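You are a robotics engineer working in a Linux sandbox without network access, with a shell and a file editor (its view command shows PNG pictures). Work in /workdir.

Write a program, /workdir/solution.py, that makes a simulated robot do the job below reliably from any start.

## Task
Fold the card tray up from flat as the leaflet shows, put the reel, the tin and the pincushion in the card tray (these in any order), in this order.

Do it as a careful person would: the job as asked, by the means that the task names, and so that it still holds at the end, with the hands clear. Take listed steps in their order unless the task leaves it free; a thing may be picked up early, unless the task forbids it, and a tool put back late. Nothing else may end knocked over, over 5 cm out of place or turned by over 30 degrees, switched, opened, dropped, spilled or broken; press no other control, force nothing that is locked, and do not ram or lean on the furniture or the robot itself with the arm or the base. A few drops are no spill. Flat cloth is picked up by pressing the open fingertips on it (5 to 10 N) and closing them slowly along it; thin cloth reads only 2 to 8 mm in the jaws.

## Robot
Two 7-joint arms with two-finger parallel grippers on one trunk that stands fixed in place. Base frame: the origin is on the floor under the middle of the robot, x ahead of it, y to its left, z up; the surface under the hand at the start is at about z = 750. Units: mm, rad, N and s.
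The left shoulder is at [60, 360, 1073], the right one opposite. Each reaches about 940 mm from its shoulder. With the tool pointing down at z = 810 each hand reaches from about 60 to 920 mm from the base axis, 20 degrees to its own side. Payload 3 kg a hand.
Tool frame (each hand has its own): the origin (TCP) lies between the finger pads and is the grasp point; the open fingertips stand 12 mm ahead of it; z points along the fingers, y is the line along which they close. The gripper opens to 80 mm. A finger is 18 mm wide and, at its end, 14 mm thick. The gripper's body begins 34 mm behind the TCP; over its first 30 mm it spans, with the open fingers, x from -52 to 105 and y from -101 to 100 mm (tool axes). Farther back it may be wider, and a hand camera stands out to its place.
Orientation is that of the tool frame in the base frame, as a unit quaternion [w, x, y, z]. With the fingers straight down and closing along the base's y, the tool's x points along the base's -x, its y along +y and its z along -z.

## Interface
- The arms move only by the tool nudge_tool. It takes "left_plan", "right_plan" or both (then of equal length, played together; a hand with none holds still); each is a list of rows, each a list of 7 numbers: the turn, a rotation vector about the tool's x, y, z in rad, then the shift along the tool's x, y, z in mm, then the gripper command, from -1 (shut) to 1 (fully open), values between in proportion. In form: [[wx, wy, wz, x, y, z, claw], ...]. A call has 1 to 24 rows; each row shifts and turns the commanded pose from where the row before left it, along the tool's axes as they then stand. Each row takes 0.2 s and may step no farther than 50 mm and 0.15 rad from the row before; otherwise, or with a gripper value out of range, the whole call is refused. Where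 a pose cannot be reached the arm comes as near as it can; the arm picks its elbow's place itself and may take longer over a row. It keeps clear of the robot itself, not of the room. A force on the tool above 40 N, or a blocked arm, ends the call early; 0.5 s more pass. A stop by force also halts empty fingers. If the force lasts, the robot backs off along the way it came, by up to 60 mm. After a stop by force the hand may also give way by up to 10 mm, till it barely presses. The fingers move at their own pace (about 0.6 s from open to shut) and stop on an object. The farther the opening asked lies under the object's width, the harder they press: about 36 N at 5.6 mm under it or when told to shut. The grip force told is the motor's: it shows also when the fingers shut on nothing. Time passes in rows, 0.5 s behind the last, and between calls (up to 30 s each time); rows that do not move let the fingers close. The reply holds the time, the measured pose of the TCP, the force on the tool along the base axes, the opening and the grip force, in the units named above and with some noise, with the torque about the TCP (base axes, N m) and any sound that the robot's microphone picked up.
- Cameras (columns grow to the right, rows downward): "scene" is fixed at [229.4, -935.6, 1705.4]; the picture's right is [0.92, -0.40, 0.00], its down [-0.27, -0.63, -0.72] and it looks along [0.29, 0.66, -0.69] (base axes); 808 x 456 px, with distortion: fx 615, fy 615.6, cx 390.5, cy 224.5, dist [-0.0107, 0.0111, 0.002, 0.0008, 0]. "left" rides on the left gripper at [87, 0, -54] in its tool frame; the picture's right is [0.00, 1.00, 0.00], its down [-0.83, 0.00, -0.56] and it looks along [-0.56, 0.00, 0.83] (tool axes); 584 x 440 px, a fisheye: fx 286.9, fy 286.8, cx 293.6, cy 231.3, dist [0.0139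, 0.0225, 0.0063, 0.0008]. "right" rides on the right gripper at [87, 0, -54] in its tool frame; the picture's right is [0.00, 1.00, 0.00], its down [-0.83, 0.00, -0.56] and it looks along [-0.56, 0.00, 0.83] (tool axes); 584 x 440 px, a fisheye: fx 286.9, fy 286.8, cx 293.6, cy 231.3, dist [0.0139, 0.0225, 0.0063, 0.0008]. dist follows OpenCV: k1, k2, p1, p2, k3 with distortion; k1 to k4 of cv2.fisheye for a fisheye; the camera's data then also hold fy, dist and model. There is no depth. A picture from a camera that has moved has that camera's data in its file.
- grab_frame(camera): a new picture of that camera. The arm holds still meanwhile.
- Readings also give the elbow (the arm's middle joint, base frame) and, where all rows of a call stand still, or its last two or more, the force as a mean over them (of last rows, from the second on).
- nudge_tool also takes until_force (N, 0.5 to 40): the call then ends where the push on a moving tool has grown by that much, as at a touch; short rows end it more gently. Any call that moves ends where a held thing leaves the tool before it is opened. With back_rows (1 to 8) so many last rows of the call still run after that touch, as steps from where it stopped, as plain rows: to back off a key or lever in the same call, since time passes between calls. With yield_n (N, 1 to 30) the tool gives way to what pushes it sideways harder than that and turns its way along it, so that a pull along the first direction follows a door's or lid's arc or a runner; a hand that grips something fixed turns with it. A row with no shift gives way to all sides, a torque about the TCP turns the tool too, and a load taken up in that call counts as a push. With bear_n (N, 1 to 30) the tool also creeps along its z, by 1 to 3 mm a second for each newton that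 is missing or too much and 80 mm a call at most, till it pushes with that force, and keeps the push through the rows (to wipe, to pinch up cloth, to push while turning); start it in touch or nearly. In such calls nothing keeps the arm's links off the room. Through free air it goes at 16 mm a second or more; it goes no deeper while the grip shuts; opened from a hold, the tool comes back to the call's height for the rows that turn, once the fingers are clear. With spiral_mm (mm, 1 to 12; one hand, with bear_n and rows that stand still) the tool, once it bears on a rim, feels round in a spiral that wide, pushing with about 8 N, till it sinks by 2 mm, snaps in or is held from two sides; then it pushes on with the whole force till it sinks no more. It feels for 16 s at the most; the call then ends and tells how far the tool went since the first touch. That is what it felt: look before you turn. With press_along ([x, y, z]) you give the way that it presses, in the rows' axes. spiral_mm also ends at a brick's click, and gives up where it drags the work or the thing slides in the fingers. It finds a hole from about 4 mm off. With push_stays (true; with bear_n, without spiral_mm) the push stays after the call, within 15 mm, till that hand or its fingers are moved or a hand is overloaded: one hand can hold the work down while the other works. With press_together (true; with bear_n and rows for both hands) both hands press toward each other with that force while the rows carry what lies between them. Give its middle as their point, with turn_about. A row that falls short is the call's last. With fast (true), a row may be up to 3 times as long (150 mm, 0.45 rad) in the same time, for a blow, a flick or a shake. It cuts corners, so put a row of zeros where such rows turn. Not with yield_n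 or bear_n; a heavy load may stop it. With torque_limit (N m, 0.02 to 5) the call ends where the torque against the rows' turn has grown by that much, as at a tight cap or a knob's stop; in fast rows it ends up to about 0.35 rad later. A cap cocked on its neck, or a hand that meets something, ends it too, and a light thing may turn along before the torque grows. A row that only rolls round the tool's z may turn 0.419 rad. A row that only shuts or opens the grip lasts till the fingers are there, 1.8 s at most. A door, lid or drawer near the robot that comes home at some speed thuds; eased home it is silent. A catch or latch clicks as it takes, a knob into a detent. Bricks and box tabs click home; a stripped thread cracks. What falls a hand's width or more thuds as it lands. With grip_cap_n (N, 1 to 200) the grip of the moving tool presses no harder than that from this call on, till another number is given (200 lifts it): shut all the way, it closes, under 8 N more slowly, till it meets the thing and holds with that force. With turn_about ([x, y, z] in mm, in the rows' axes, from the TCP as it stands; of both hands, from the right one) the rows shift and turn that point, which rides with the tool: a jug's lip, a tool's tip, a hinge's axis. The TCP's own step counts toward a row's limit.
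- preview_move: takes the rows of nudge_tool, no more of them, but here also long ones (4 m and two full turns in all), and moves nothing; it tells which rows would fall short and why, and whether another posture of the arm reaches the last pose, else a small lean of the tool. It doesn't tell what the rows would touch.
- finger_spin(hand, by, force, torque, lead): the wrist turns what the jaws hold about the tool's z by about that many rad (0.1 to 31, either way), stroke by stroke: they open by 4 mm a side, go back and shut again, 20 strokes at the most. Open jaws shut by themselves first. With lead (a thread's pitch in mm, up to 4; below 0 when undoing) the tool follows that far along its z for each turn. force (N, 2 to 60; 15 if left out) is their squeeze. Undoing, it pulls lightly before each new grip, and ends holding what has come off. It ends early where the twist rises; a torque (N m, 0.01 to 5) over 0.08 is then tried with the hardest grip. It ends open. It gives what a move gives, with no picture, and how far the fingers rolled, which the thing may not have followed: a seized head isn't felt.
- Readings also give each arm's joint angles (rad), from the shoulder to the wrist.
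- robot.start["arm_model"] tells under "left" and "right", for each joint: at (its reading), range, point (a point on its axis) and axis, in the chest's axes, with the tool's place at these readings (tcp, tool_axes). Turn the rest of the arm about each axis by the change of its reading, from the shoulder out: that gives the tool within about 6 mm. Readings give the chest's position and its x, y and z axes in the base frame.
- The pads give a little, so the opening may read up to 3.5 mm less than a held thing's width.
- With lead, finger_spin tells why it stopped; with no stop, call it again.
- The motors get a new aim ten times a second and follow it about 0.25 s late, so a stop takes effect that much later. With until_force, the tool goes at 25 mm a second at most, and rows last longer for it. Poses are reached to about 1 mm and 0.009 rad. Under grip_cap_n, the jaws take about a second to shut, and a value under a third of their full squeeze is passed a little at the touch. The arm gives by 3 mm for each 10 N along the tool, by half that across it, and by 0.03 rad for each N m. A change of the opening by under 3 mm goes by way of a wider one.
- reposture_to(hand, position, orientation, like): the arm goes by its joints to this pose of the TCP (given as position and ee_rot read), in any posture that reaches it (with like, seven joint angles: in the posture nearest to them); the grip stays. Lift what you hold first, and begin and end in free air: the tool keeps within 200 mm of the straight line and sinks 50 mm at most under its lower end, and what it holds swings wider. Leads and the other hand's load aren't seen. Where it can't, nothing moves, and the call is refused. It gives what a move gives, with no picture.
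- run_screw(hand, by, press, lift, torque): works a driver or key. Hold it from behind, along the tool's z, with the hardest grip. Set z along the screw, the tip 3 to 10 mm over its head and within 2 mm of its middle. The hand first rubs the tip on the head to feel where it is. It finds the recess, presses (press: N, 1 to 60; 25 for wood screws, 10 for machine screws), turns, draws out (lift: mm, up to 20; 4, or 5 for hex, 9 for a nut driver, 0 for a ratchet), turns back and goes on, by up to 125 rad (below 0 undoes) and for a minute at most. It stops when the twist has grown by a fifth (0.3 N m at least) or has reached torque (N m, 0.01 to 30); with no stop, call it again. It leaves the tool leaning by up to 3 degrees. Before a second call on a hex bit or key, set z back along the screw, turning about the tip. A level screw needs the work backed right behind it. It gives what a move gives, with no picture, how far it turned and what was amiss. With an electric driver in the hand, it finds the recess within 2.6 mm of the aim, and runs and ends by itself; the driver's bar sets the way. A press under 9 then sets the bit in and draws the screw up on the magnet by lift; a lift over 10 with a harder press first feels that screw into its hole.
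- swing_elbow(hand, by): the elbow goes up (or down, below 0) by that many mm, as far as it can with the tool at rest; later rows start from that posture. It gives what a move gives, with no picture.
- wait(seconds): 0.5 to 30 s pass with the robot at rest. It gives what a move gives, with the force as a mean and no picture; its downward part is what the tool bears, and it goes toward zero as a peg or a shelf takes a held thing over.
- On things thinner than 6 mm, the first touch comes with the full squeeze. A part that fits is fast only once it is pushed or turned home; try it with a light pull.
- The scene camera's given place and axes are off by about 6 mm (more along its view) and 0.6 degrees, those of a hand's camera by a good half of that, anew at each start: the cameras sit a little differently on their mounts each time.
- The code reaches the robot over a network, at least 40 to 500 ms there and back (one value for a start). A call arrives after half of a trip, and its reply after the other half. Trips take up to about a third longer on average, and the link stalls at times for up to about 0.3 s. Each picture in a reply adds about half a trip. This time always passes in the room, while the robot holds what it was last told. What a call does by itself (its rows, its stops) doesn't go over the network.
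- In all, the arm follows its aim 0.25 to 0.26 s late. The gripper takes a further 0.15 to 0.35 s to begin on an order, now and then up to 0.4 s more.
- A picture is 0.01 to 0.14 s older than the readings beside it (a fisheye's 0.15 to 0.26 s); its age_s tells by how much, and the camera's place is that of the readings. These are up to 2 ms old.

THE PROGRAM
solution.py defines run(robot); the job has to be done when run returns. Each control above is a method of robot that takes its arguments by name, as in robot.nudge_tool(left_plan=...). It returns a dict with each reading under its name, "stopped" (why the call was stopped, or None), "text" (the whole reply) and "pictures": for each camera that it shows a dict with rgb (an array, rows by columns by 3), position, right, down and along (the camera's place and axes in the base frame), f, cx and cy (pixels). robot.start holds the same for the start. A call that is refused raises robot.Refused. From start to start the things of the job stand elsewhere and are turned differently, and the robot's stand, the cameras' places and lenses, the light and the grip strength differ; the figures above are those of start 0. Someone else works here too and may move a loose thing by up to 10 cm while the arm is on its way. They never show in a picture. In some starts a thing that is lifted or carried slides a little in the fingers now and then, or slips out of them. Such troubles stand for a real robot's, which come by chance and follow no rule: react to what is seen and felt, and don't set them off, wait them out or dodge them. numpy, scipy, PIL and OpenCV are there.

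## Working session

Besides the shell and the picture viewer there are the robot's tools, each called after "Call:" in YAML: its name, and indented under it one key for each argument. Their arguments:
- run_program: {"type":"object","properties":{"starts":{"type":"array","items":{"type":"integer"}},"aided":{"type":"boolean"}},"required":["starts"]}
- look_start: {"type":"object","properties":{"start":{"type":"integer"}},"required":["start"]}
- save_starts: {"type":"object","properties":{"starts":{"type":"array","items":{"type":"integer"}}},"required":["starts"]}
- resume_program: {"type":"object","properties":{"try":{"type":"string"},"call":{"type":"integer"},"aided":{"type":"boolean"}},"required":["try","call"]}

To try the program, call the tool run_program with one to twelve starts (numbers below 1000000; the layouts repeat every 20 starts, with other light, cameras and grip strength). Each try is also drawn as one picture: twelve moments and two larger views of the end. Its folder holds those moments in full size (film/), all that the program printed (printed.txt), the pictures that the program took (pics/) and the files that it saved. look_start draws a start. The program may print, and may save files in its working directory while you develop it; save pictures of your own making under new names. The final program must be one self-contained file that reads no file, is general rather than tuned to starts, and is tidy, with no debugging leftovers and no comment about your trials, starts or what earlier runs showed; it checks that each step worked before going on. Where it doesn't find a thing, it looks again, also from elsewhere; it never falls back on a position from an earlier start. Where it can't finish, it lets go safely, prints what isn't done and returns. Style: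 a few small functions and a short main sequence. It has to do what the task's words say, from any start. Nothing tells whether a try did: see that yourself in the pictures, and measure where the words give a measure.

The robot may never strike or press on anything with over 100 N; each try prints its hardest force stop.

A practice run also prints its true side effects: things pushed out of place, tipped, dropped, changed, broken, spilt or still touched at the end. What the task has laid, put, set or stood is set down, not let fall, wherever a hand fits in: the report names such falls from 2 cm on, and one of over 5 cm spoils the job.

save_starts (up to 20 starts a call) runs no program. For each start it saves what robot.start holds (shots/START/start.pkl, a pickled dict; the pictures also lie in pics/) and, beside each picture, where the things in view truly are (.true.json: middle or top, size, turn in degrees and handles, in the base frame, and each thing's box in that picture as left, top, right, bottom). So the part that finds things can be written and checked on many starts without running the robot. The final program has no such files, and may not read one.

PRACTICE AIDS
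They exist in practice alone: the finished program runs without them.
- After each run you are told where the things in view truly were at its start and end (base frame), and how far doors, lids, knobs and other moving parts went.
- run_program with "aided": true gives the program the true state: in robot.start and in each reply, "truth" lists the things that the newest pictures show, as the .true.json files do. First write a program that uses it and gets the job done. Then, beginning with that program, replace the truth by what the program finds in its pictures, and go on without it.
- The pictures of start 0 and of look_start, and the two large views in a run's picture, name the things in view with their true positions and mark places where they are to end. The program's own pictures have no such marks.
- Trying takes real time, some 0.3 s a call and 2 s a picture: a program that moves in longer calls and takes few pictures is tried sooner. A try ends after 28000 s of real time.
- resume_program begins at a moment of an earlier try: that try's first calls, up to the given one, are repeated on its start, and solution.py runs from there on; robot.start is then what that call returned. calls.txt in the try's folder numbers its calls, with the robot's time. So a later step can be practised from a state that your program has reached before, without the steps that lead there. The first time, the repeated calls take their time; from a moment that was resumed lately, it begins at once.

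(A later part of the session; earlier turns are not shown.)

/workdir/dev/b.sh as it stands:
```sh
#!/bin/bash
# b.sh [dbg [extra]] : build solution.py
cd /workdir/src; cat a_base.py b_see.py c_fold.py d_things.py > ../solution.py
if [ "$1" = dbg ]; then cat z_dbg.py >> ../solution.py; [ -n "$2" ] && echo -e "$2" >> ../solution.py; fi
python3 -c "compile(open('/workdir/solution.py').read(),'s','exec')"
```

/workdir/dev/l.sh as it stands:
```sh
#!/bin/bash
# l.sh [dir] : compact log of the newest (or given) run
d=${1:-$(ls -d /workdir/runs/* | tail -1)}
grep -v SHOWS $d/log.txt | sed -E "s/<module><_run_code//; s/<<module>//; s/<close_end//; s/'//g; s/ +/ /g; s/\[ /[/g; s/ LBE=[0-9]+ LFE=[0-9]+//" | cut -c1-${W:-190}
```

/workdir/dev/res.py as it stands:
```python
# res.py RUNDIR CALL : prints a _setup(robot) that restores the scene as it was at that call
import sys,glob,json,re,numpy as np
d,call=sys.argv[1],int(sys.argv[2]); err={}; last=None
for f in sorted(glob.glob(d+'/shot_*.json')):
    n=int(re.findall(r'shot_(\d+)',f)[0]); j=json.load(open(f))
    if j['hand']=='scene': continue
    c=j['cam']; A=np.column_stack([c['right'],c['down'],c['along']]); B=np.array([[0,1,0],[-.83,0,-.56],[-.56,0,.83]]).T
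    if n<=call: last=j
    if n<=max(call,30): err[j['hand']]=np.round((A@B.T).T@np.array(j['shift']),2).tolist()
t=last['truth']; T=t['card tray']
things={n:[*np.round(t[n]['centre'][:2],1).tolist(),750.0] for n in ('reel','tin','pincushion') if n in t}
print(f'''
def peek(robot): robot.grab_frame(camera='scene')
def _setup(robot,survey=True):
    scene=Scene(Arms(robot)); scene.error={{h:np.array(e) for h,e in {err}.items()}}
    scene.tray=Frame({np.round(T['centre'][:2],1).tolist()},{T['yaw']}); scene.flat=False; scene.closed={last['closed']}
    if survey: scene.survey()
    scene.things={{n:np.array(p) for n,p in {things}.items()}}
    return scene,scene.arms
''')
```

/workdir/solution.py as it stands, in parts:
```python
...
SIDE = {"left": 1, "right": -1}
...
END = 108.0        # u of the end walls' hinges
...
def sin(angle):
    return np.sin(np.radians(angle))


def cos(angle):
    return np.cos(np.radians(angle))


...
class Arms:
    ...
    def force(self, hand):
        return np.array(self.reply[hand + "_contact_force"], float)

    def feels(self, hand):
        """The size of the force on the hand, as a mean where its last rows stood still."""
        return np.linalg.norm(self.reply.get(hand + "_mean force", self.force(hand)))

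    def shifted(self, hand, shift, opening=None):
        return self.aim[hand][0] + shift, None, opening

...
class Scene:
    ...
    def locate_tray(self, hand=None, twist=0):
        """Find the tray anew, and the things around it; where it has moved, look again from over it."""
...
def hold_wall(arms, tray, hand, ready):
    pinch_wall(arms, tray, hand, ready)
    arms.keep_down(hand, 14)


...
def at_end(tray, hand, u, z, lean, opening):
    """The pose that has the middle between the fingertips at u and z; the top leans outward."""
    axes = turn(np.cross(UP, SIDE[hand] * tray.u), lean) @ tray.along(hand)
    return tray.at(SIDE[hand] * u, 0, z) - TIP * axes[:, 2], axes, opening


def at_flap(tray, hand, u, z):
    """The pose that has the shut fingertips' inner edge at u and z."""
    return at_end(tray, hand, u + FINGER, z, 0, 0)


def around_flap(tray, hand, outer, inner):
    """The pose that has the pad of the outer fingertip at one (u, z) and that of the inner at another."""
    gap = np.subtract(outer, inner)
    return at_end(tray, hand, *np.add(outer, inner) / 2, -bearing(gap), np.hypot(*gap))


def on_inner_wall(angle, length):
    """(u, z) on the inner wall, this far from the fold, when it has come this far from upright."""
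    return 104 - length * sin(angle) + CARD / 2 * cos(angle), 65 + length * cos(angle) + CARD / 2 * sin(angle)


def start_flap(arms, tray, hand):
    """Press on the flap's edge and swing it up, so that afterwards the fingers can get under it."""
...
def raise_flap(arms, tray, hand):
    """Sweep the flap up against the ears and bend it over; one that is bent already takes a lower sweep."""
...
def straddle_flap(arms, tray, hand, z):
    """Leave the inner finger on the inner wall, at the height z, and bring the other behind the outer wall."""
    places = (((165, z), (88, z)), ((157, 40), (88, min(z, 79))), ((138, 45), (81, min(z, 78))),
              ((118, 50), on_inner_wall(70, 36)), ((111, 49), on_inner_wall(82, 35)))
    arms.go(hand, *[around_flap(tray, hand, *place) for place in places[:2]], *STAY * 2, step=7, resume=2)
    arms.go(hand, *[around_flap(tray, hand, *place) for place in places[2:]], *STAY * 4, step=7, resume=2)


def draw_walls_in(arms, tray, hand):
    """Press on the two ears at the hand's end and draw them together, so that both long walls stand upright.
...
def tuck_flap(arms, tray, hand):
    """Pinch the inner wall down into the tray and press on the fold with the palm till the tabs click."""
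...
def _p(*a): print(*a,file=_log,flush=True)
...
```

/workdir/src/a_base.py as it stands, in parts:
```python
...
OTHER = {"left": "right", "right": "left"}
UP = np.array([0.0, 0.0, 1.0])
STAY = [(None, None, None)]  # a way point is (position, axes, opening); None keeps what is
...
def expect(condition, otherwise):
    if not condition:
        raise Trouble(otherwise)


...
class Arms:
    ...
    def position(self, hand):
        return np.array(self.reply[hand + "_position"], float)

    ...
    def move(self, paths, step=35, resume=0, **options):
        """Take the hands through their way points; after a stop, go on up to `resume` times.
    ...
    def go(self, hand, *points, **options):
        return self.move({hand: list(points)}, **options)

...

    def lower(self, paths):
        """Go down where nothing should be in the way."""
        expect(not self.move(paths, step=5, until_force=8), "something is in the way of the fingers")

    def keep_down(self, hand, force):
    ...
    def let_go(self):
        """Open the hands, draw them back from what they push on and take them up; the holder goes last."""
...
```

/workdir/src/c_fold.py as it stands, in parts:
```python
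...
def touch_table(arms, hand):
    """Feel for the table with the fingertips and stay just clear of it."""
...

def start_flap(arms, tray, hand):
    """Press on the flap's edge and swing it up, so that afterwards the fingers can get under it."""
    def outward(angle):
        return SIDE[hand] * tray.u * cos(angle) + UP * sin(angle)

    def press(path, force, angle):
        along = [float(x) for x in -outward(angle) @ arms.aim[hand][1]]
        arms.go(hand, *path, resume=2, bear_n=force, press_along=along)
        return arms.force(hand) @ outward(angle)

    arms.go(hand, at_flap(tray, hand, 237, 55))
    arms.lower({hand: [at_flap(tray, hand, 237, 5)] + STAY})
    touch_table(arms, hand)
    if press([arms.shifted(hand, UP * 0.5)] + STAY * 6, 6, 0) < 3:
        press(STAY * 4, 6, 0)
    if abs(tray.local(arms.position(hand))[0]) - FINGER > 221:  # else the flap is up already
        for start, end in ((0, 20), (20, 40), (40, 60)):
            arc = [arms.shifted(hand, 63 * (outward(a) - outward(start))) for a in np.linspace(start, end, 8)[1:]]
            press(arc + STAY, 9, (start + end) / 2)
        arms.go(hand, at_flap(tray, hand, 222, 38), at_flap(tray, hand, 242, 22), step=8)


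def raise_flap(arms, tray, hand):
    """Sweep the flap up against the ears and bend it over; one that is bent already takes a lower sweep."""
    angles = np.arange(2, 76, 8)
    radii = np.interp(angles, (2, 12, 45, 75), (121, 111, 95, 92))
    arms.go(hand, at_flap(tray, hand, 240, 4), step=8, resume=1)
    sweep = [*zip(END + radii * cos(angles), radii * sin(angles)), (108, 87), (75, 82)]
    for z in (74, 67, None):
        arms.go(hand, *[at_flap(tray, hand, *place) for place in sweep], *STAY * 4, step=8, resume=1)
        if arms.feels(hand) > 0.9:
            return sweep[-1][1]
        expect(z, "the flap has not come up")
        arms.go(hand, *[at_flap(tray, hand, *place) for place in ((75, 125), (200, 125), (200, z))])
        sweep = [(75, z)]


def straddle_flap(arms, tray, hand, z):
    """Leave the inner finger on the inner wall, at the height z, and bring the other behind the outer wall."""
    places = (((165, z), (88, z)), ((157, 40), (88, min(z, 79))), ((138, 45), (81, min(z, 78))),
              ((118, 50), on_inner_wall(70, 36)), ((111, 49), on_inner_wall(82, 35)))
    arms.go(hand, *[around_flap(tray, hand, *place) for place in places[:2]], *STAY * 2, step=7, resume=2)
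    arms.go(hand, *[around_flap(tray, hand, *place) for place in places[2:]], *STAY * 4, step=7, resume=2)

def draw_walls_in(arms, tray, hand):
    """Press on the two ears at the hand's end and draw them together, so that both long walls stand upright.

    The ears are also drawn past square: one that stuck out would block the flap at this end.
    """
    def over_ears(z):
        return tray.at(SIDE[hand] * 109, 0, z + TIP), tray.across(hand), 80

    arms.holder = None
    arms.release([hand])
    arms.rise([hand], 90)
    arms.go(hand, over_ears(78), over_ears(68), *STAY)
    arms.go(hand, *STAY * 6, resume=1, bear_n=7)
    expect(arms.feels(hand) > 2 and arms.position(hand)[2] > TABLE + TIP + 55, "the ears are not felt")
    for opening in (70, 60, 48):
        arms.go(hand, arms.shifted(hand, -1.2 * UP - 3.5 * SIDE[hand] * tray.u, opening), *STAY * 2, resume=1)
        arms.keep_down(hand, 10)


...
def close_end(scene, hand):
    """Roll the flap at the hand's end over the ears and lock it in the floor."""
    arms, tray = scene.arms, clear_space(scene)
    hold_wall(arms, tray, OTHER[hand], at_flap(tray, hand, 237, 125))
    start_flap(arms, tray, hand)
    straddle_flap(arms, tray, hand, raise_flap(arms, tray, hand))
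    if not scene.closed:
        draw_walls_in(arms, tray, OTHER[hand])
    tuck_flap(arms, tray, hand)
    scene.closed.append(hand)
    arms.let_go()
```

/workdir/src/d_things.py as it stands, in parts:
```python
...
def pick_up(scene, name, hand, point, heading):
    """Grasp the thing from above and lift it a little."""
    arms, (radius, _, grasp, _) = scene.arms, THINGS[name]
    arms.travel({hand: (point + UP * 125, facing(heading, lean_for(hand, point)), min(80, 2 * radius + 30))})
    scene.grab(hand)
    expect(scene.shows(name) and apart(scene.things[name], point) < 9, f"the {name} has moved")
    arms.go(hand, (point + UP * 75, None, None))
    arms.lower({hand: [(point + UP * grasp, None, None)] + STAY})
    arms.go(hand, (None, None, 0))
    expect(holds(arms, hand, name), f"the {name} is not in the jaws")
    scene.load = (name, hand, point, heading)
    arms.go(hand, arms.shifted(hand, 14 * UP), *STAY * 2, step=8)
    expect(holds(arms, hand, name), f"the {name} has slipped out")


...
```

```bash
cd /workdir; for s in 050_start1 050_start13 048_start15; do echo $s; W=220 dev/l.sh runs/$s | grep -E "tuck_flap|LOOK.*IW" | sed -E 's/ \| [lr] p\[[^]]*\] F\[[^]]*\] w[0-9.]+ g[0-9]+//; s/ [lr] p[^|]*\|//' | head -24; done; sed -n '/^def tuck_flap/,/^def close_end/p' runs/050_start1/solution.py
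```

```text
050_start1
175 LOOK right BW=77 FW=70 LFE=-1 LWT=1 RBE=82 RFE=83 RIW=1 RWT=1
179 LOOK right BW=77 FW=70 LFE=-1 LWT=1 RBE=82 RFE=83 RIW=1? RWT=1
202 LOOK right BW=72 FW=78 LWT=1 RBE=82 RFE=83 RIW=1?
205 LOOK right BW=72 FW=78 LWT=1 RBE=82 RFE=83 RIW=1?
235 tuck_flap r* p[-95. -0.4 63.7] F[-0.9 -0.1 0.1] w43.3 e573 
236 tuck_flap r* p[-97.2 0. 55.4] F[-0.5 -0.4 1.6] w35.7 e577 
237 tuck_flap r* p[-99.9 -0.2 48. ] F[-0.9 -1.1 0.7] w25.0 e574 
238 tuck_flap r* p[-101.6 -0.6 48.3] F[5.9 0.6 7.5] w16.3 e575 
239 tuck_flap {grip_cap_n: 200} r* p[-101.6 -0.6 48.3] F[6.2 2. 7.2] w16.3 e575 
240 tuck_flap {grip_cap_n: 9} r* p[-102.2 -1. 48.4] F[6.2 2.8 9.7] w16.8 e572 
241 tuck_flap {bear_n: 10} r* p[-102.3 -1. 48.4] F[7.5 2.2 9.3] w16.8 e574 
242 tuck_flap {bear_n: 19} r* p[-102.3 -1. 48.4] F[7.6 6.4 17.8] w16.8 e574 
243 tuck_flap {bear_n: 27} r* p[-101.2 -2.4 43.5] F[9.1 2.4 19.9] w18.9 e573 
244 tuck_flap {bear_n: 2} r* p[-102.8 -0.6 43.3] F[3.3 -0.7 4. ] w18.9 e575 
245 tuck_flap {grip_cap_n: 200} r* p[-104.1 -0.5 44. ] F[1.7 -0.3 4. ] w13.9 e574 
246 tuck_flap {grip_cap_n: 9} r* p[-104.9 -0.7 44. ] F[1.4 1. 3.4] w13.9 e574 
247 tuck_flap {bear_n: 10} r* p[-105.1 -0.7 44. ] F[1.7 1.7 10.4] w13.9 e574 
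248 tuck_flap {bear_n: 19} r* p[-104.8 -1.5 40.4] F[1.4 2.9 15.3] w14.4 e571 
249 tuck_flap {bear_n: 27} r* p[-103.9 -2.3 28.5] F[3.1 1.1 14.7] w15.9 e565 
250 tuck_flap {bear_n: 2} r* p[-104.2 -1.1 28.6] F[1.3 -2.3 0.7] w15.9 e563 
251 tuck_flap {grip_cap_n: 200} r* p[-106.9 -0.4 29.1] F[-5. 0.4 3.1] w8.9 e563 
252 tuck_flap {grip_cap_n: 9} r* p[-106.9 -0.4 29.1] F[-3.9 -0.4 4.5] w9.4 e566 
253 tuck_flap {bear_n: 10} r* p[-106.9 -0.6 28.4] F[-2.7 1.1 9.3] w9.5 e565 
254 tuck_flap {bear_n: 19} r* p[-106.8 -0.9 27.8] F[-1.1 6.9 20.9] w9.5 e560 [heard: click, click]
050_start13
203 tuck_flap l* p[96.3 -0.1 63.5] F[-0.8 0.5 2.7] w42.0 e581 | r p[-107.1 -1.3 68.7] F[-0.8 -1.1 10.6] w47.2 e608 
204 tuck_flap l* p[96.7 -0.8 54.3] F[0.8 0.4 3.3] w34.1 e584 | r p[-106.9 -1.3 68.7] F[-1.6 -1.1 11.4] w47.3 e608 
205 tuck_flap l* p[99.4 -0.6 47.6] F[-0.8 -0.1 2.4] w24.5 e586 | r p[-107.3 -1.1 68.7] F[-0.9 -0.5 9.7] w47.2 e608 
206 tuck_flap l* p[103.2 0.3 45.1] F[-2. 1.5 2.6] w9.5 e583 | r p[-106.5 -1.3 68.6] F[-0.2 -0.2 8.4] w47.5 e607 
207 tuck_flap {grip_cap_n: 200} l* p[103.6 0.1 44.3] F[-1.1 0.6 1. ] w8.9 e582 | r p[-106.5 -1.3 68.6] F[0.6 -1.6 9.8] w47.7 e607 
208 tuck_flap {grip_cap_n: 9} l* p[103.5 0.1 44.4] F[-0.2 0.5 -0.6] w9.0 e582 | r p[-106.6 -1.2 68.6] F[-0.7 -2. 8.4] w47.7 e607 
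209 tuck_flap {bear_n: 10} l* p[103.7 -0. 44. ] F[0.1 3.4 9.2] w9.2 e584 | r p[-106.6 -1.2 68.5] F[-0.3 -1.6 9.7] w47.4 e607 
210 tuck_flap {bear_n: 19} l* p[103.7 -0.8 39.6] F[-2.5 3.2 14.1] w9.3 e579 | r p[-106.6 -1.2 68.5] F[-0.1 -1.1 10. ] w47.4 e607 
211 tuck_flap {bear_n: 27} l* p[104.2 -1.9 29.5] F[-3.2 3.3 24.9] w9.3 e572 | r p[-106.2 -1.2 68.5] F[1.3 -1.2 9.1] w47.4 e608 
212 tuck_flap {bear_n: 2} l* p[104. -1.2 29.5] F[-0.1 -2.2 4.4] w9.3 e575 | r p[-106.2 -1. 68.5] F[0.1 -0.5 9.6] w47.4 e608 
213 tuck_flap {grip_cap_n: 200} l* p[104. -1. 29.6] F[1.5 -3.5 3.2] w9.1 e575 | r p[-106.2 -1. 68.5] F[-1.4 -0.5 9.2] w47.4 e608 
214 tuck_flap {grip_cap_n: 9} l* p[103.9 -0.7 29.6] F[1.7 -2.4 3.2] w9.2 e575 | r p[-106.2 -0.9 68.5] F[-0.6 0.2 10.3] w47.4 e608 
215 tuck_flap {bear_n: 10} l* p[103.9 -0.7 29.6] F[0.1 -0.9 10.1] w9.2 e575 | r p[-106.2 -0.9 68.5] F[-1.3 -1.3 9.1] w47.3 e608 
216 tuck_flap {bear_n: 19} l* p[104. -0.8 29.4] F[0.1 4. 18.5] w9.2 e575 | r p[-106.2 -0.9 68.5] F[-0. -1.3 8.9] w47.3 e608 
217 tuck_flap {bear_n: 27} l* p[104.2 -1.1 28.2] F[-0.9 5.7 27. ] w9.3 e573 | r p[-106.2 -0.9 68.5] F[0.4 -1.1 8. ] w47.3 e608 
218 tuck_flap {bear_n: 2} l* p[104.1 -0.6 28.2] F[0.6 -1.6 5.5] w9.3 e577 | r p[-106.3 -1. 68.4] F[-1.4 -1.3 10.2] w47.6 e608 
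219 tuck_flap {grip_cap_n: 200} l* p[104.3 -0.3 28.2] F[1.2 -0.6 2.9] w9.1 e575 | r p[-106.2 -0.9 68.4] F[-1.1 -1.4 8.7] w47.7 e608 
220 tuck_flap {grip_cap_n: 9} l* p[104.2 -0.4 28.2] F[0.5 0.9 4.8] w9.5 e575 | r p[-106.2 -0.9 68.4] F[-1. -0.2 10. ] w47.7 e608 
221 tuck_flap {bear_n: 10} l* p[104.2 -0.4 28.2] F[-0.1 2.6 9.6] w9.5 e574 | r p[-106.2 -0.9 68.4] F[-1. -1.9 9.1] w47.7 e608 
222 tuck_flap {bear_n: 19} l* p[104.2 -0.5 27.8] F[0.3 2.9 16.4] w9.5 e577 | r p[-106.3 -0.9 68.4] F[-0.5 -2.1 9.7] w47.7 e608 
223 tuck_flap {bear_n: 27} l* p[104.1 -0.6 27.8] F[0.1 4.5 26.3] w9.5 e571 | r p[-106.3 -0.9 68.4] F[-0.4 -1.3 9.3] w47.7 e608 [heard: click, click]
224 tuck_flap {bear_n: 2} l* p[104. -0.1 27.8] F[1.7 -2.1 2.9] w9.5 e577 | r p[-106.2 -0.8 68.4] F[-1.8 -0.4 10. ] w47.7 e608 
232 LOOK left BW=84 FW=84 RBE=89 RFE=89 RIW=100 ROW=89 RWT=79
252 tuck_flap r* p[-96.8 0.6 64.9] F[0.5 0.8 2.3] w42.1 e592 
048_start15
173 LOOK right BW=67 FW=75 LIW=1 RFE=-1 RWT=1
176 LOOK right BW=67 FW=75 LIW=1? RFE=-1 RWT=1
196 LOOK right BW=76 FW=69 LIW=1? RBE=82 RFE=77
199 LOOK right BW=76 FW=69 LIW=1 RBE=82 RFE=77
228 tuck_flap r* p[-95. 0.3 64. ] F[0.6 1.8 3.1] w42.4 e490 
229 tuck_flap r* p[-96.9 -0.2 54.4] F[0.1 -0.5 2.1] w34.3 e498 
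230 tuck_flap r* p[-98.9 -0. 48.5] F[-0.9 -1.6 1.3] w23.5 e505 
231 tuck_flap r* p[-101.3 -0.5 46.6] F[2.4 0. 3.9] w10.7 e511 
232 tuck_flap {grip_cap_n: 200} r* p[-102. -0.3 45.6] F[1. -0.3 1.8] w9.1 e510 
233 tuck_flap {grip_cap_n: 9} r* p[-102.1 -0.3 45.3] F[1.9 -0.2 2.5] w9.2 e511 
234 tuck_flap {bear_n: 10} r* p[-102.4 -0.4 44.8] F[3.2 2.7 8.6] w9.1 e511 
235 tuck_flap {bear_n: 19} r* p[-102.6 -1.5 37.9] F[3.8 0.3 12.7] w9.1 e504 
236 tuck_flap {bear_n: 27} r* p[-103. -2.2 29.1] F[3.3 7.5 26.5] w9.2 e501 
237 tuck_flap {bear_n: 2} r* p[-103. -0.6 29.2] F[0.1 -1.8 2.1] w9.2 e500 
238 tuck_flap {grip_cap_n: 200} r* p[-103. -0.6 29.2] F[-0.2 0.5 3.5] w9.1 e500 
239 tuck_flap {grip_cap_n: 9} r* p[-103. -0.6 29.2] F[0. 1.5 2.8] w8.8 e500 
240 tuck_flap {bear_n: 10} r* p[-103.1 -0.7 29.2] F[0.4 3.8 7.4] w8.8 e500 
241 tuck_flap {bear_n: 19} r* p[-103.1 -0.8 28.9] F[1.2 4.2 16.3] w8.9 e502 
242 tuck_flap {bear_n: 27} r* p[-103.2 -1.2 28.2] F[3. 9.7 25.6] w9.5 e500 
243 tuck_flap {bear_n: 2} r* p[-103.3 -0.9 28.2] F[-0.1 -2.3 2.2] w9.5 e499 
244 tuck_flap {grip_cap_n: 200} r* p[-103.1 -0.3 28.3] F[-0.7 -3.5 3.7] w8.9 e499 
245 tuck_flap {grip_cap_n: 9} r* p[-103.1 -0.3 28.3] F[0.4 1.6 2.8] w9.2 e499 
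246 tuck_flap {bear_n: 10} r* p[-103.1 -0.4 28.3] F[-0.2 2.7 8. ] w9.2 e499 
247 tuck_flap {bear_n: 19} r* p[-103.2 -0.5 28. ] F[1.3 8.4 19.4] w9.3 e499 
def tuck_flap(arms, tray, hand):
    """Pinch the inner wall down into the tray and press on the fold with the palm till the tabs click."""
    def upright(u, z, opening):
        return tray.at(SIDE[hand] * u, 0, z), tray.along(hand), opening

    for z, angle in ((44, 100), (38, 125), (34, 150)):
        arms.go(hand, around_flap(tray, hand, (110, z), on_inner_wall(angle, 33)), *STAY * 2, step=5, resume=3)
    arms.go(hand, upright(104, 45, 0), *STAY * 2, step=3, resume=3)
    expect(arms.width(hand) > 6, "the flap is not between the fingers")
    arms.heard = ""
    for _ in range(5):
        arms.go(hand, *STAY * 4, resume=2, grip_cap_n=200)
        arms.go(hand, *STAY * 4, resume=2, grip_cap_n=9)
        for force in (10, 19, 27, 2):
            arms.go(hand, *STAY * 5, resume=2, bear_n=force)
        if arms.heard.count("click") >= 2:
            return
    raise Trouble("the tabs have not clicked")


def close_end(scene, hand):
```

```bash
cd /workdir; python3 - <<'E'
p='src/a_base.py'; s=open(p).read()
s=s.replace('''        """Go down where nothing should be in the way."""
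        expect(not self.move(paths, step=5, until_force=8), "something is in the way of the fingers")
''','''        """Go down where nothing should be in the way, except on the last few mm."""
        if self.move(paths, step=5, until_force=8):
            left = [self.position(h)[2] - min(p[0][2] for p in path if p[0] is not None) for h, path in paths.items()]
            expect(max(left) < slack, "something is in the way of the fingers")
''').replace("def lower(self, paths):","def lower(self, paths, slack=0):")
open(p,'w').write(s)
p='src/d_things.py'; s=open(p).read()
s=s.replace("arms.lower({hand: [(point + UP * grasp, None, None)] + STAY})","arms.lower({hand: [(point + UP * grasp, None, None)] + STAY}, slack=6)")
open(p,'w').write(s)
E
cat > dev/x9.py <<'E'
def _run0(robot):
    scene,arms=_setup(robot,False); hand=HAND
    scene.table=type('T',(),{'room':lambda s,k,p:np.full(len(np.atleast_2d(p)),200.)})()
    for stage in STAGES:
      _p('=====','stage',stage)
      try:
        tray=scene.locate_tray()
        hold_wall(arms, tray, OTHER[hand], at_flap(tray, hand, 237, 125))
        start_flap(arms, tray, hand)
        z=raise_flap(arms, tray, hand); peek(robot)
        if stage>=1:
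            straddle_flap(arms, tray, hand, z); peek(robot)
        if stage==9:
            if not scene.closed: draw_walls_in(arms, tray, OTHER[hand])
            tuck_flap(arms, tray, hand); scene.closed.append(hand)
        elif stage>=2:
            for z, angle in ((44, 100), (38, 125), (34, 150))[:stage-1]:
                arms.go(hand, around_flap(tray, hand, (110, z), on_inner_wall(angle, 33)), *STAY * 2, step=5, resume=3)
            if stage>=5: arms.go(hand, at_end(tray, hand, 98, 19, 0, 26), *STAY * 2, step=4, resume=3); arms.go(hand, at_end(tray, hand, 104.5, 19, 0, 0), *STAY * 4, step=2, resume=3)
            peek(robot)
      except Trouble: pass
      arms.let_go(); peek(robot)
    scene.locate_tray()
E
sed -n '300,308p' runs/062_start19/calls.txt; wc -l runs/062_start19/calls.txt
dev/b.sh dbg; python3 dev/res.py runs/062_start19 55 >> solution.py; sed -i "s/scene.error={h:np.array(e) for h,e in .*items()}/scene.error={'left':np.array([1.26,1.27,0]),'right':np.array([-4.85,-2.25,0])}/" solution.py; echo "HAND='left'; STAGES=(0,2,3,5,9)" >> solution.py; cat dev/x9.py >> solution.py; tail -40 solution.py | head -12
```

```text
300 535.6 s nudge_tool
301 538.7 s nudge_tool
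302 539.6 s nudge_tool
303 539.8 s grab_frame
304 541.1 s nudge_tool
305 542.0 s nudge_tool
306 542.1 s grab_frame
307 546.6 s nudge_tool
308 547.7 s nudge_tool
352 runs/062_start19/calls.txt
    _p('=====',step.__name__,[x for x in d if isinstance(x,(str,bool))],'t',scene.arms.reply['clock'],{n:p[:2] for n,p in scene.things.items()},*[f'{x.centre[:2]} {x.yaw}' for x in d if isinstance(x,Frame)])
    return _att0(step,scene,*d)
_e0=Trouble.__init__
def _einit(s,*a): _e0(s,*a); _p('   TROUBLE',*a)
Trouble.__init__=_einit
_run0=run
def run(robot): _run0(_Robot(robot))

def peek(robot): robot.grab_frame(camera='scene')
def _setup(robot,survey=True):
    scene=Scene(Arms(robot)); scene.error={'left':np.array([1.26,1.27,0]),'right':np.array([-4.85,-2.25,0])}
    scene.tray=Frame([456.0, -125.0],-47.0); scene.flat=False; scene.closed=['right']
```

Call:
resume_program:
  try: "062_start19"
  call: 306
  aided: true

```text
start 19: the program ran to its end; ended at 869 s after 157 calls; force stops 0; side effects: none; picture: runs/063_start19/film.png
truly, at the start (base frame, mm): card tray middle [469.0, 57.0, 751.0], turned -71.0 degrees; reel middle [433.0, -280.0, 774.0], turned 157.0 degrees; card tray inside top [473.0, 59.0, 753.0], turned -71.0 degrees; tin middle [354.0, -244.0, 764.0], turned -71.0 degrees; pincushion middle [462.0, 339.0, 767.0], turned 63.0 degrees; card tray left back ear middle [513.0, 216.0, 751.0], turned to 0.0 degrees (shut 90.0, open 0.0); card tray back wall middle [559.0, 89.0, 751.0], turned to 0.0 degrees (shut 90.0, open 0.0); card tray left outer wall middle [423.0, 187.0, 751.0], turned to 0.0 degrees (shut 90.0, open 0.0); card tray left wall top middle [413.0, 218.0, 751.0], turned to 0.0 degrees (shut 90.0, open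 0.0); card tray left inner wall middle [402.0, 248.0, 751.0], turned to 0.0 degrees (shut 90.0, open 0.0); card tray right inner wall middle [535.0, -133.0, 751.0], turned to 0.0 degrees (shut 90.0, open 0.0); leaflet middle [748.0, 42.0, 883.0], turned -92.0 degrees; card tray right wall top middle [525.0, -103.0, 751.0], turned to 0.0 degrees (shut 90.0, open 0.0); card tray left front ear middle [335.0, 154.0, 751.0], turned to 0.0 degrees (shut 90.0, open 0.0); card tray right outer wall middle [514.0, -72.0, 751.0], turned to 0.0 degrees (shut 90.0, open 0.0); card tray front wall middle [378.0, 26.0, 751.0], turned to 0.0 degrees (shut 90.0, open 0.0)
truly, at the end (base frame, mm): card tray middle [449.0, -131.0, 751.0], turned -46.0 degrees; reel middle [435.0, -383.0, 774.0], turned 157.0 degrees; card tray inside top [452.0, -128.0, 753.0], turned -46.0 degrees; tin middle [405.0, -475.0, 764.0], turned -71.0 degrees; pincushion middle [482.0, 361.0, 767.0], turned 63.0 degrees; card tray right wall top middle [522.0, -207.0, 810.0], turned to 78.8 degrees (shut 90.0, open 0.0); card tray left inner wall middle [366.0, -45.0, 814.0], turned to 78.9 degrees (shut 90.0, open 0.0); card tray back wall middle [498.0, -84.0, 781.0], turned to 87.1 degrees (shut 90.0, open 0.0); card tray front wall middle [401.0, -177.0, 781.0], turned to 89.8 degrees (shut 90.0, open 0.0); card tray right inner wall middle [519.0, -204.0, 782.0], turned to 100.4 degrees (shut 90.0, open 0.0); card tray right outer wall middle [524.0, -209.0, 781.0], turned to 89.6 degrees (shut 90.0, open 0.0); card tray right back ear middle [549.0, -180.0, 781.0], turned to 89.6 degrees (shut 90.0, open 0.0); card tray right front ear middle [495.0, -232.0, 779.0], turned to 89.6 degrees (shut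 90.0, open 0.0); card tray left back ear middle [402.0, -27.0, 781.0], turned to 85.0 degrees (shut 90.0, open 0.0); card tray left front ear middle [349.0, -80.0, 779.0], turned to 87.1 degrees (shut 90.0, open 0.0); card tray left wall top middle [348.0, -26.0, 800.0], turned to 27.4 degrees (shut 90.0, open 0.0)
truly, parts that move: card tray left back ear turns from 90 (shut) to 0 (open) degrees: 0 at the start, 0 to 90 on the way, 85 at the end; card tray back wall turns from 90 (shut) to 0 (open) degrees: 0 at the start, 0 to 87.8 on the way, 87.1 at the end; card tray left outer wall turns from 90 (shut) to 0 (open) degrees: 0 at the start, 0 to 90.5 on the way, 51.6 at the end; card tray left wall top turns from 90 (shut) to 0 (open) degrees: 0 at the start, 0 to 56.5 on the way, 27.4 at the end; card tray left inner wall turns from 90 (shut) to 0 (open) degrees: 0 at the start, 0 to 138.2 on the way, 78.9 at the end; card tray right inner wall turns from 90 (shut) to 0 (open) degrees: 0 at the start, 0 to 100.4 on the way, 100.4 at the end; card tray right wall top turns from 90 (shut) to 0 (open) degrees: 0 at the start, 0 to 79.4 on the way, 78.8 at the end; card tray left front ear turns from 90 (shut) to 0 (open) degrees: 0 at the start, 0 to 90 on the way, 87.1 at the end
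```

```bash
cd /workdir; cat > dev/w.sh <<'E'
#!/bin/bash
# w.sh [dir]: only the moving hand
W=300 /workdir/dev/l.sh $1 | grep -vE "travel|grab<|rise<|release<|pinch_wall|reposture" | sed -E 's/ \| [lr] p\[[^]]*\] F\[[^]]*\] w[0-9.]+ g[0-9]+//; s/ [lr] p[^|]*\|//' | cut -c1-${W:-150}
E
chmod +x dev/w.sh; dev/w.sh | grep -vE "start_flap|keep_down" 
```

```text
===== stage 0
3 LOOK right BW=87 FW=89 RBE=89 RFE=89 RIW=99 ROW=89 RWT=79
 FIT 15 [454.9 -125.5] 133.1 0.66 err [0.4 1.2] 0.1
17 raise_flap l* p[252.9 0.7 16.4] F[0.6 0.5 -0.2] w0.2 g26 
18 raise_flap l* p[135.2 -0.1 101. ] F[0.5 0.5 2.2] w0.2 g27 
19 raise_flap l* p[88.9 -0.4 96.7] F[0.5 -0.5 2.1] w0.2 g26 
20 LOOK scene BW=87? FW=89 LIW=59 LOW=81 LWT=14 RBE=89 RFE=89 RIW=99 ROW=89 RWT=79
25 LOOK scene BW=87? FW=89 LIW=31 LOW=42 LWT=4 RBE=89 RFE=89 RIW=99 ROW=89 RWT=79
===== stage 2
28 LOOK right BW=87 FW=89 LIW=31 LOW=42? LWT=4 RBE=89 RFE=89 RIW=99 ROW=89 RWT=79
 FIT 15 [454.9 -125.8] 132.8 0.6 err [0.2 1.4] -0.2
39 raise_flap l* p[253. 0.1 16.5] F[0.5 0.9 0.8] w0.2 g26 
40 raise_flap l* p[134.9 0.5 99.8] F[1.2 1.5 1.7] w0.2 g26 
41 raise_flap l* p[88.7 0.5 93.9] F[0.4 1.2 1. ] w0.2 g26 
42 LOOK scene BW=87? FW=89 LIW=53 LOW=90 LWT=11 RBE=89 RFE=89 RIW=99 ROW=89 RWT=79
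43 straddle_flap l* p[128.9 0.3 70. ] F[0.4 0.6 1.2] w77.1 g1 
44 straddle_flap l* p[96.6 1. 70.5] F[1.1 -0.9 2.8] w47.3 g0 
45 LOOK scene BW=87? FW=89 LIW=68 LOW=90 LWT=15 RBE=89 RFE=89 RIW=100 ROW=89 RWT=79
46 l* p[96.2 0.8 62.2] F[-0.1 1.2 2.5] w42.3 g0 
47 LOOK scene BW=87? FW=89 LIW=87 LOW=88 LWT=17 RBE=89 RFE=89 RIW=100 ROW=89 RWT=79
52 LOOK scene BW=87? FW=89 LIW=45 LOW=50 LWT=5 RBE=89 RFE=89 RIW=100 ROW=89 RWT=79
===== stage 3
56 LOOK right BW=87 FW=89 LIW=45 LOW=50? LWT=5 RBE=89 RFE=89 RIW=100 ROW=89 RWT=79
 FIT 15 [454.2 -125.7] 133.3 0.58 err [0.7 1.8] 0.3
70 raise_flap l* p[253.6 -0.6 16.3] F[-0.2 0.4 0.3] w0.1 g29 
71 raise_flap l* p[134.8 -1. 98.7] F[0.6 -0.1 -0.2] w0.1 g29 
72 raise_flap l* p[88.5 0.2 92.7] F[-0.3 -0.2 1.6] w0.1 g28 
73 LOOK scene BW=87? FW=90 LIW=61 LOW=88 LWT=8 RBE=89 RFE=89 RIW=100 ROW=89 RWT=79
74 straddle_flap l* p[128.6 -1.4 69.4] F[-0.5 -0.2 2.4] w77.7 g1 
75 straddle_flap l* p[96.6 -0.5 69.5] F[-0.5 -0.7 2.5] w47.5 g0 
76 LOOK scene BW=87? FW=89 LIW=74 LOW=89 LWT=11 RBE=89 RFE=89 RIW=100 ROW=89 RWT=79
77 l* p[95.4 -0.8 63.2] F[-0.2 0.7 2.1] w42.4 g0 
78 l* p[96.8 -0.3 53.8] F[1.3 0.3 1.4] w34.6 g1 
79 LOOK scene BW=87? FW=89 LIW=110 LOW=87 LWT=15 RBE=89 RFE=89 RIW=100 ROW=89 RWT=79
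84 LOOK scene BW=87? FW=89 LIW=59 LOW=50 LWT=5 RBE=89 RFE=89 RIW=100 ROW=89 RWT=79
===== stage 5
87 LOOK right BW=87 FW=89 LIW=59 LOW=50? LWT=5 RBE=89 RFE=89 RIW=100 ROW=89 RWT=79
 FIT 15 [452.6 -127.4] 133.4 0.58 err [-0. 2.] 0.4
102 raise_flap l* p[253.9 0.1 16.6] F[0.7 0.3 0. ] w0.1 g29 
103 raise_flap l* p[135.4 -1.2 98.4] F[0.6 -0.3 0.5] w0.1 g29 
104 raise_flap l* p[90.7 -1.5 93.5] F[0.4 0. 0.6] w0.1 g28 
105 raise_flap l* p[216.4 -2.1 86. ] F[-0.6 0.4 0.6] w0.1 g29 
106 raise_flap l* p[87.2 0.3 85.9] F[0.6 -0.2 0.4] w0.1 g29 
107 raise_flap l* p[213.9 2.3 78.8] F[0.6 -0.1 -0.8] w0.1 g29 
108 raise_flap l* p[88. 1.1 80.2] F[0.8 0.2 0.5] w0.1 g30 
109 LOOK scene BW=87? FW=89 LIW=79 LOW=90 LWT=9 RBE=89 RFE=89 RIW=100 ROW=89 RWT=79
110 straddle_flap l* p[126. 0.2 65.5] F[0.7 -0.6 1.8] w74.3 g0 
111 straddle_flap l* p[95.5 -0.4 70.5] F[1.3 0.2 0.8] w47.0 g0 
112 LOOK scene BW=87? FW=89 LIW=77 LOW=89 LWT=8 RBE=89 RFE=89 RIW=100 ROW=89 RWT=79
113 l* p[94.5 1.1 62.5] F[2.1 -0.6 0.2] w42.8 g1 
114 l* p[95.6 0.1 54.4] F[0.8 0.1 2.7] w35.4 g1 
115 l* p[99.2 0. 46.6] F[-1.6 0. 1.1] w23.7 g2 
116 l* p[95.8 0.6 32.1] F[1.3 -0.4 5.5] w26.9 g6 
117 l* p[104.6 0.4 31.6] F[2.3 0.7 3.3] w8.7 g33 
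118 LOOK scene BW=87? FW=89 LIW=122 LOW=90 LWT=56 RBE=89 RFE=89 RIW=100 ROW=89 RWT=78
123 LOOK scene BW=87? FW=89 LIW=78 LOW=51 LWT=27 RBE=89 RFE=89 RIW=100 ROW=89 RWT=78
===== stage 9
127 LOOK right BW=87 FW=89 LIW=78 LOW=51? LWT=27 RBE=89 RFE=89 RIW=100 ROW=89 RWT=78
 FIT 15 [449.5 -128.7] 134.0 0.53 err [0.5 0.2] 1.0
143 raise_flap l* p[254.4 0.1 15.9] F[-0.2 0.7 -0.1] w0.0 g30 
144 raise_flap l* p[135.3 -0.8 99.8] F[0.6 0.4 -0.2] w0.0 g30 
145 raise_flap l* p[88.6 -1.5 94.5] F[0.7 -0.7 -0.5] w0.0 g29 
146 raise_flap l* p[212.7 0.8 87.8] F[-0.3 0.4 -0.7] w0.0 g29 
147 raise_flap l* p[88.6 0.7 86.8] F[-0.1 -0.5 0.3] w0.0 g29 
148 raise_flap l* p[214.8 -0.8 78.9] F[-0.2 0.2 0.3] w0.0 g30 
149 raise_flap l* p[89.5 -0.6 78.8] F[-0.1 0.4 0.9] w0.0 g29 
 TROUBLE the flap has not come up
154 LOOK scene BW=87? FW=89 LIW=78 LOW=51 LWT=27 RBE=89 RFE=89 RIW=100 ROW=89 RWT=78
157 LOOK right BW=87 FW=89 LIW=78 LOW=51? LWT=27 RBE=89 RFE=89 RIW=100 ROW=89 RWT=78
 FIT 15 [448.3 -131.4] 134.0 0.56 err [0.2 0.8] 0.0
```

```bash
cd /workdir; python3 - <<'E'
p='src/c_fold.py'; s=open(p).read()
old=s[s.index("def raise_flap"):s.index("def draw_walls_in")]
new='''def raise_flap(arms, tray, hand):
    """Sweep the flap up against the ears, bend it over, and get its fold between the fingers."""
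    def sweep(*places, step=8):
        arms.go(hand, *[at_flap(tray, hand, *place) for place in places], *STAY * 4, step=step, resume=1)

    def straddle(*places):
        arms.go(hand, *[around_flap(tray, hand, *place) for place in places], *STAY * 2, step=7, resume=2)

    angles, z = np.arange(2, 76, 8), 82
    radii = np.interp(angles, (2, 12, 45, 75), (121, 111, 95, 92))
    sweep((240, 4), *zip(END + radii * cos(angles), radii * sin(angles)), (108, 87), (75, z))
    if arms.feels(hand) < 1.2:  # a flap that is bent over already passes under the fingers
        z = 68
        sweep((75, 125), (200, 125), (200, z), step=30)
        sweep((75, z))
    straddle(((165, z), (88, z)), ((157, 40), (88, min(z, 79))))
    straddle(((138, 45), (81, min(z, 78))), ((118, 50), on_inner_wall(70, 36)), ((111, 49), on_inner_wall(82, 35)))


'''
s=s.replace(old,new)
s=s.replace("    straddle_flap(arms, tray, hand, raise_flap(arms, tray, hand))\n","    raise_flap(arms, tray, hand)\n")
open(p,'w').write(s)
p='dev/x9.py'; s=open(p).read()
s=s.replace("""        z=raise_flap(arms, tray, hand); peek(robot)
        if stage>=1:
            straddle_flap(arms, tray, hand, z); peek(robot)
""","""        raise_flap(arms, tray, hand); peek(robot)
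""")
open(p,'w').write(s)
E
dev/b.sh dbg; python3 dev/res.py runs/063_start19 157 >> solution.py; sed -i "s/scene.error={h:np.array(e) for h,e in .*items()}/scene.error={'left':np.array([1.26,1.27,0]),'right':np.array([-4.85,-2.25,0])}/; s/scene.closed=\[\]/scene.closed=['right']/" solution.py; echo "HAND='left'; STAGES=(9,)" >> solution.py; cat dev/x9.py >> solution.py; tail -3 runs/063_start19/calls.txt; grep -n "scene.tray=Frame" solution.py
```

```text
461 867.4 s nudge_tool
462 868.3 s nudge_tool
463 868.5 s grab_frame
1223:    scene.tray=Frame([449.0, -131.0],-46.0); scene.flat=False; scene.closed=['right']
```

Call:
resume_program:
  try: "063_start19"
  call: 463
  aided: true

```text
start 19: the program ran to its end; ended at 984 s after 57 calls; force stops 0; side effects: none; picture: runs/064_start19/film.png
truly, at the start (base frame, mm): card tray middle [469.0, 57.0, 751.0], turned -71.0 degrees; reel middle [433.0, -280.0, 774.0], turned 157.0 degrees; card tray inside top [473.0, 59.0, 753.0], turned -71.0 degrees; tin middle [354.0, -244.0, 764.0], turned -71.0 degrees; pincushion middle [462.0, 339.0, 767.0], turned 63.0 degrees; card tray left back ear middle [513.0, 216.0, 751.0], turned to 0.0 degrees (shut 90.0, open 0.0); card tray back wall middle [559.0, 89.0, 751.0], turned to 0.0 degrees (shut 90.0, open 0.0); card tray left outer wall middle [423.0, 187.0, 751.0], turned to 0.0 degrees (shut 90.0, open 0.0); card tray left wall top middle [413.0, 218.0, 751.0], turned to 0.0 degrees (shut 90.0, open 0.0); card tray left inner wall middle [402.0, 248.0, 751.0], turned to 0.0 degrees (shut 90.0, open 0.0); card tray right inner wall middle [535.0, -133.0, 751.0], turned to 0.0 degrees (shut 90.0, open 0.0); leaflet middle [748.0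, 42.0, 883.0], turned -92.0 degrees; card tray right wall top middle [525.0, -103.0, 751.0], turned to 0.0 degrees (shut 90.0, open 0.0); card tray left front ear middle [335.0, 154.0, 751.0], turned to 0.0 degrees (shut 90.0, open 0.0); card tray right outer wall middle [514.0, -72.0, 751.0], turned to 0.0 degrees (shut 90.0, open 0.0); card tray front wall middle [378.0, 26.0, 751.0], turned to 0.0 degrees (shut 90.0, open 0.0)
truly, at the end (base frame, mm): card tray middle [446.0, -132.0, 751.0], turned -46.0 degrees; reel middle [435.0, -383.0, 774.0], turned 157.0 degrees; card tray inside top [449.0, -129.0, 753.0], turned -46.0 degrees; tin middle [405.0, -475.0, 764.0], turned -71.0 degrees; pincushion middle [482.0, 361.0, 767.0], turned 63.0 degrees; card tray right wall top middle [520.0, -207.0, 810.0], turned to 78.4 degrees (shut 90.0, open 0.0); card tray back wall middle [494.0, -85.0, 781.0], turned to 89.2 degrees (shut 90.0, open 0.0); card tray front wall middle [399.0, -178.0, 781.0], turned to 90.2 degrees (shut 90.0, open 0.0); card tray left inner wall middle [347.0, -31.0, 826.0], turned to 82.6 degrees (shut 90.0, open 0.0); card tray right inner wall middle [517.0, -204.0, 782.0], turned to 100.8 degrees (shut 90.0, open 0.0); card tray right outer wall middle [522.0, -209.0, 781.0], turned to 89.6 degrees (shut 90.0, open 0.0); card tray left back ear middle [398.0, -30.0, 780.0], turned to 86.6 degrees (shut 90.0, open 0.0); card tray left front ear middle [345.0, -82.0, 779.0], turned to 87.3 degrees (shut 90.0, open 0.0); card tray left wall top middle [342.0, -26.0, 798.0], turned to -23.6 degrees (shut 90.0, open 0.0); card tray left outer wall middle [357.0, -41.0, 774.0], turned to 50.8 degrees (shut 90.0, open 0.0); leaflet middle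 [748.0, 42.0, 883.0], turned -92.0 degrees
truly, parts that move: card tray left back ear turns from 90 (shut) to 0 (open) degrees: 0 at the start, 0 to 101.7 on the way, 86.6 at the end; card tray back wall turns from 90 (shut) to 0 (open) degrees: 0 at the start, 0 to 89.3 on the way, 89.2 at the end; card tray left outer wall turns from 90 (shut) to 0 (open) degrees: 0 at the start, 0 to 90.5 on the way, 50.8 at the end; card tray left wall top turns from 90 (shut) to 0 (open) degrees: 0 at the start, -35.4 to 56.5 on the way, -23.6 at the end; card tray left inner wall turns from 90 (shut) to 0 (open) degrees: 0 at the start, 0 to 143.5 on the way, 82.6 at the end; card tray right inner wall turns from 90 (shut) to 0 (open) degrees: 0 at the start, 0 to 100.8 on the way, 100.8 at the end; card tray right wall top turns from 90 (shut) to 0 (open) degrees: 0 at the start, 0 to 79.4 on the way, 78.4 at the end; card tray left front ear turns from 90 (shut) to 0 (open) degrees: 0 at the start, 0 to 109.5 on the way, 87.3 at the end
```

```bash
cd /workdir; dev/w.sh | grep -vE "keep_down" 
```

```text
===== stage 9
3 LOOK right BW=87 FW=89 LIW=78 LOW=51 LWT=27 RFE=89 RIW=100 ROW=89 RWT=78
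 FIT 15 [447.6 -132. ] 134.2 0.56 err [0.2 1.7] 0.2
9 start_flap l* p[254.5 -1. 65.3] F[-0.3 -0. -0.7] w0.0 g30 
10 lower<start_flap {until_force: 8} l* p[248.4 -1.1 18.7] F[-0.1 -0.4 0. ] w0.0 g29 
11 touch_table<start_flap {until_force: 2} l* p[248.4 -0.1 10.7] F[-0.4 -0. 0.5] w0.0 g30 
12 touch_table<start_flap l* p[248.5 -0.3 12.9] F[0.2 1.6 -0.4] w0.0 g30 
13 press<start_flap {bear_n: 6} l* p[240. -0.1 14.7] F[3.3 1.1 3.9] w0.0 g29 
14 press<start_flap {bear_n: 9} l* p[218.7 0.6 31.7] F[-0.3 -0. -0.6] w0.0 g29 
15 press<start_flap {bear_n: 9} l* p[193.1 0.3 42.1] F[-0.1 1.1 0.3] w0.0 g29 
16 press<start_flap {bear_n: 9} l* p[165.9 -0.1 44.2] F[0.4 0.2 0.1] w0.0 g30 
17 start_flap l* p[253.7 -1.1 35.7] F[-0.7 0.6 -0.4] w0.0 g30 
18 sweep<raise_flap l* p[153.8 1.9 97.3] F[-0.3 0.1 -0.2] w0.0 g30 
19 sweep<raise_flap l* p[89.4 1.6 93.8] F[0.1 0.3 1.2] w0.0 g30 
20 sweep<raise_flap l* p[215.1 -0.2 80.6] F[-0.2 0.6 1. ] w0.0 g29 
21 sweep<raise_flap l* p[90.1 0.3 80.2] F[-0.7 0.1 0.5] w0.0 g30 
22 straddle<raise_flap l* p[129. 1.5 63.6] F[0.2 0.8 -0.5] w74.9 g0 
23 straddle<raise_flap l* p[97.1 -0.2 76.1] F[7.3 -3.4 10.3] w55.5 g37 
24 LOOK scene BW=87 FW=89 LIW=117 LOW=81 LWT=-34 RFE=89 RIW=100 ROW=89 RWT=78
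25 tuck_flap l* p[94.8 -0. 73.6] F[5. -0.9 19.2] w55.0 g35 
26 tuck_flap l* p[96.4 -0.8 57. ] F[4.3 -0.6 4.8] w48.7 g36 
27 tuck_flap l* p[94.8 -0.6 55.1] F[-3.4 -1. 11.9] w49.4 g38 
28 tuck_flap l* p[89.7 -0.4 52.3] F[-2.4 -2.7 39. ] w49.3 g38 
29 tuck_flap l* p[91.6 -0.6 51.9] F[-13.5 -1. 34.8] w49.3 g38 
30 pinch<tuck_flap l* p[103.6 -0.2 31.5] F[-1.1 0.2 0.5] w53.3 g0 
31 pinch<tuck_flap {grip_cap_n: 200} l* p[104.9 -0.8 31. ] F[3.6 -0.2 -1.2] w33.4 g38 
32 pinch<tuck_flap l* p[104.5 -0.9 31.1] F[-0.7 1.1 1.4] w37.5 g0 
33 pinch<tuck_flap {grip_cap_n: 200} l* p[105.4 -1.3 30.6] F[3.5 -0. 0.1] w33.6 g38 
34 pinch<tuck_flap l* p[104.6 -1.6 30.9] F[-0.1 -0.7 0.6] w37.5 g0 
35 pinch<tuck_flap {grip_cap_n: 200} l* p[105.3 -1.6 30.7] F[2.9 0.1 -0.2] w33.6 g38 
36 pinch<tuck_flap l* p[104.1 -0.7 31. ] F[0.8 0.6 -0.5] w37.7 g0 
37 pinch<tuck_flap {grip_cap_n: 200} l* p[105.3 -0.9 30.7] F[2.1 -0.8 -0.2] w33.6 g38 
38 pinch<tuck_flap l* p[104.8 -0.9 31.1] F[-0.5 -0.2 0. ] w37.5 g0 
39 pinch<tuck_flap {grip_cap_n: 200} l* p[105.5 -1. 30.8] F[2.8 -0.3 1.5] w33.4 g37 
40 pinch<tuck_flap l* p[104.8 -1.1 31.1] F[0.4 -0.6 0.3] w37.5 g0 
41 pinch<tuck_flap {grip_cap_n: 200} l* p[105.7 -1.1 31. ] F[2.7 -0.5 0.6] w33.7 g38 
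42 pinch<tuck_flap l* p[104.9 -1.3 30.9] F[-0.3 -0.4 0.1] w37.5 g0 
43 pinch<tuck_flap {grip_cap_n: 200} l* p[105.6 -1.4 30.6] F[1.9 -0.2 -0.4] w33.4 g38 
44 pinch<tuck_flap l* p[105.1 -1.1 30.9] F[0.4 -0.1 0.2] w37.3 g0 
45 pinch<tuck_flap {grip_cap_n: 200} l* p[105.9 -1. 30.8] F[2.5 -0.2 0.2] w33.5 g38 
46 pinch<tuck_flap l* p[104.8 -0.4 31.1] F[1.2 0.9 0.1] w37.3 g0 
47 pinch<tuck_flap {grip_cap_n: 200} l* p[105.4 -1.3 30.7] F[3.4 -0.4 -0.1] w33.3 g38 
48 pinch<tuck_flap l* p[104.7 -1.1 31.3] F[-0.1 0.8 0.5] w37.7 g0 
49 pinch<tuck_flap {grip_cap_n: 200} l* p[105.5 -1.1 30.7] F[3.6 -0.2 0.2] w33.1 g38 
 TROUBLE the tabs have not clicked
54 LOOK scene BW=89 FW=90 LIW=82 LOW=50 LWT=-23 RFE=89 RIW=100 ROW=89 RWT=78
57 LOOK right BW=89 FW=90 LIW=82 LOW=50 LWT=-23 RFE=89? RIW=100 ROW=89 RWT=78
 FIT 15 [445.3 -132.2] 134.5 0.56 err [0.4 0.6] 0.5
```

```bash
cd /workdir; python3 - <<'E'
p='src/c_fold.py'; s=open(p).read()
old=s[s.index("def start_flap"):s.index("def draw_walls_in")]
new='''def start_flap(arms, tray, hand):
    """Press on the flap's edge and swing it up, so that afterwards the fingers can get under it."""
    def outward(angle):
        return SIDE[hand] * tray.u * cos(angle) + UP * sin(angle)

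    def press(path, force, angle):
        along = [float(x) for x in -outward(angle) @ arms.aim[hand][1]]
        arms.go(hand, *path, resume=2, bear_n=force, press_along=along)
        return arms.force(hand) @ outward(angle - 45) > 1.5

    arms.go(hand, at_flap(tray, hand, 237, 55))
    arms.lower({hand: [at_flap(tray, hand, 237, 5)] + STAY})
    touch_table(arms, hand)
    if press([arms.shifted(hand, UP * 0.5)] + STAY * 6, 6, 0) or press(STAY * 4, 6, 0):  # else it is up already
        for start, end in ((0, 20), (20, 40), (40, 60)):
            arc = [arms.shifted(hand, 63 * (outward(a) - outward(start))) for a in np.linspace(start, end, 8)[1:]]
            press(arc + STAY, 9, (start + end) / 2)
        arms.go(hand, at_flap(tray, hand, 222, 38), at_flap(tray, hand, 242, 22), step=8)


def raise_flap(arms, tray, hand):
    """Sweep the flap up against the ears, bend it over, and get its fold between the fingers."""
    def sweep(*places, step=8):
        arms.go(hand, *[at_flap(tray, hand, *place) for place in places], *STAY * 4, step=step, resume=1)

    def straddle(*places):
        arms.go(hand, *[around_flap(tray, hand, *place) for place in places], *STAY * 2, step=7, resume=2)

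    angles = np.arange(2, 76, 8)
    radii = np.interp(angles, (2, 12, 45, 75), (121, 111, 95, 92))
    sweep((240, 4), *zip(END + radii * cos(angles), radii * sin(angles)), (108, 87), (75, 82))
    if arms.feels(hand) > 1.2:
        straddle(((150, 82), (88, 82)), ((140, 50), (85, 79)))
    else:  # a flap that is bent over already takes a lower sweep
        sweep((75, 125), (200, 125), (200, 69), step=30)
        sweep((92, 69))
        straddle(((170, 70), (105, 70)), ((158, 40), (104, 69)), ((136, 45), (97, 68)), ((123, 50), (84, 72)))
    straddle(((118, 50), on_inner_wall(70, 36)), ((111, 49), on_inner_wall(82, 35)))


'''
s=s.replace(old,new)
open(p,'w').write(s)
E
dev/b.sh dbg; python3 dev/res.py runs/063_start19 157 >> solution.py; sed -i "s/scene.error={h:np.array(e) for h,e in .*items()}/scene.error={'left':np.array([1.26,1.27,0]),'right':np.array([-4.85,-2.25,0])}/; s/scene.closed=\[\]/scene.closed=['right']/" solution.py; echo "HAND='left'; STAGES=(9,)" >> solution.py; cat dev/x9.py >> solution.py; tail -1 runs/064_start19/calls.txt
```

```text
520 983.8 s grab_frame
```

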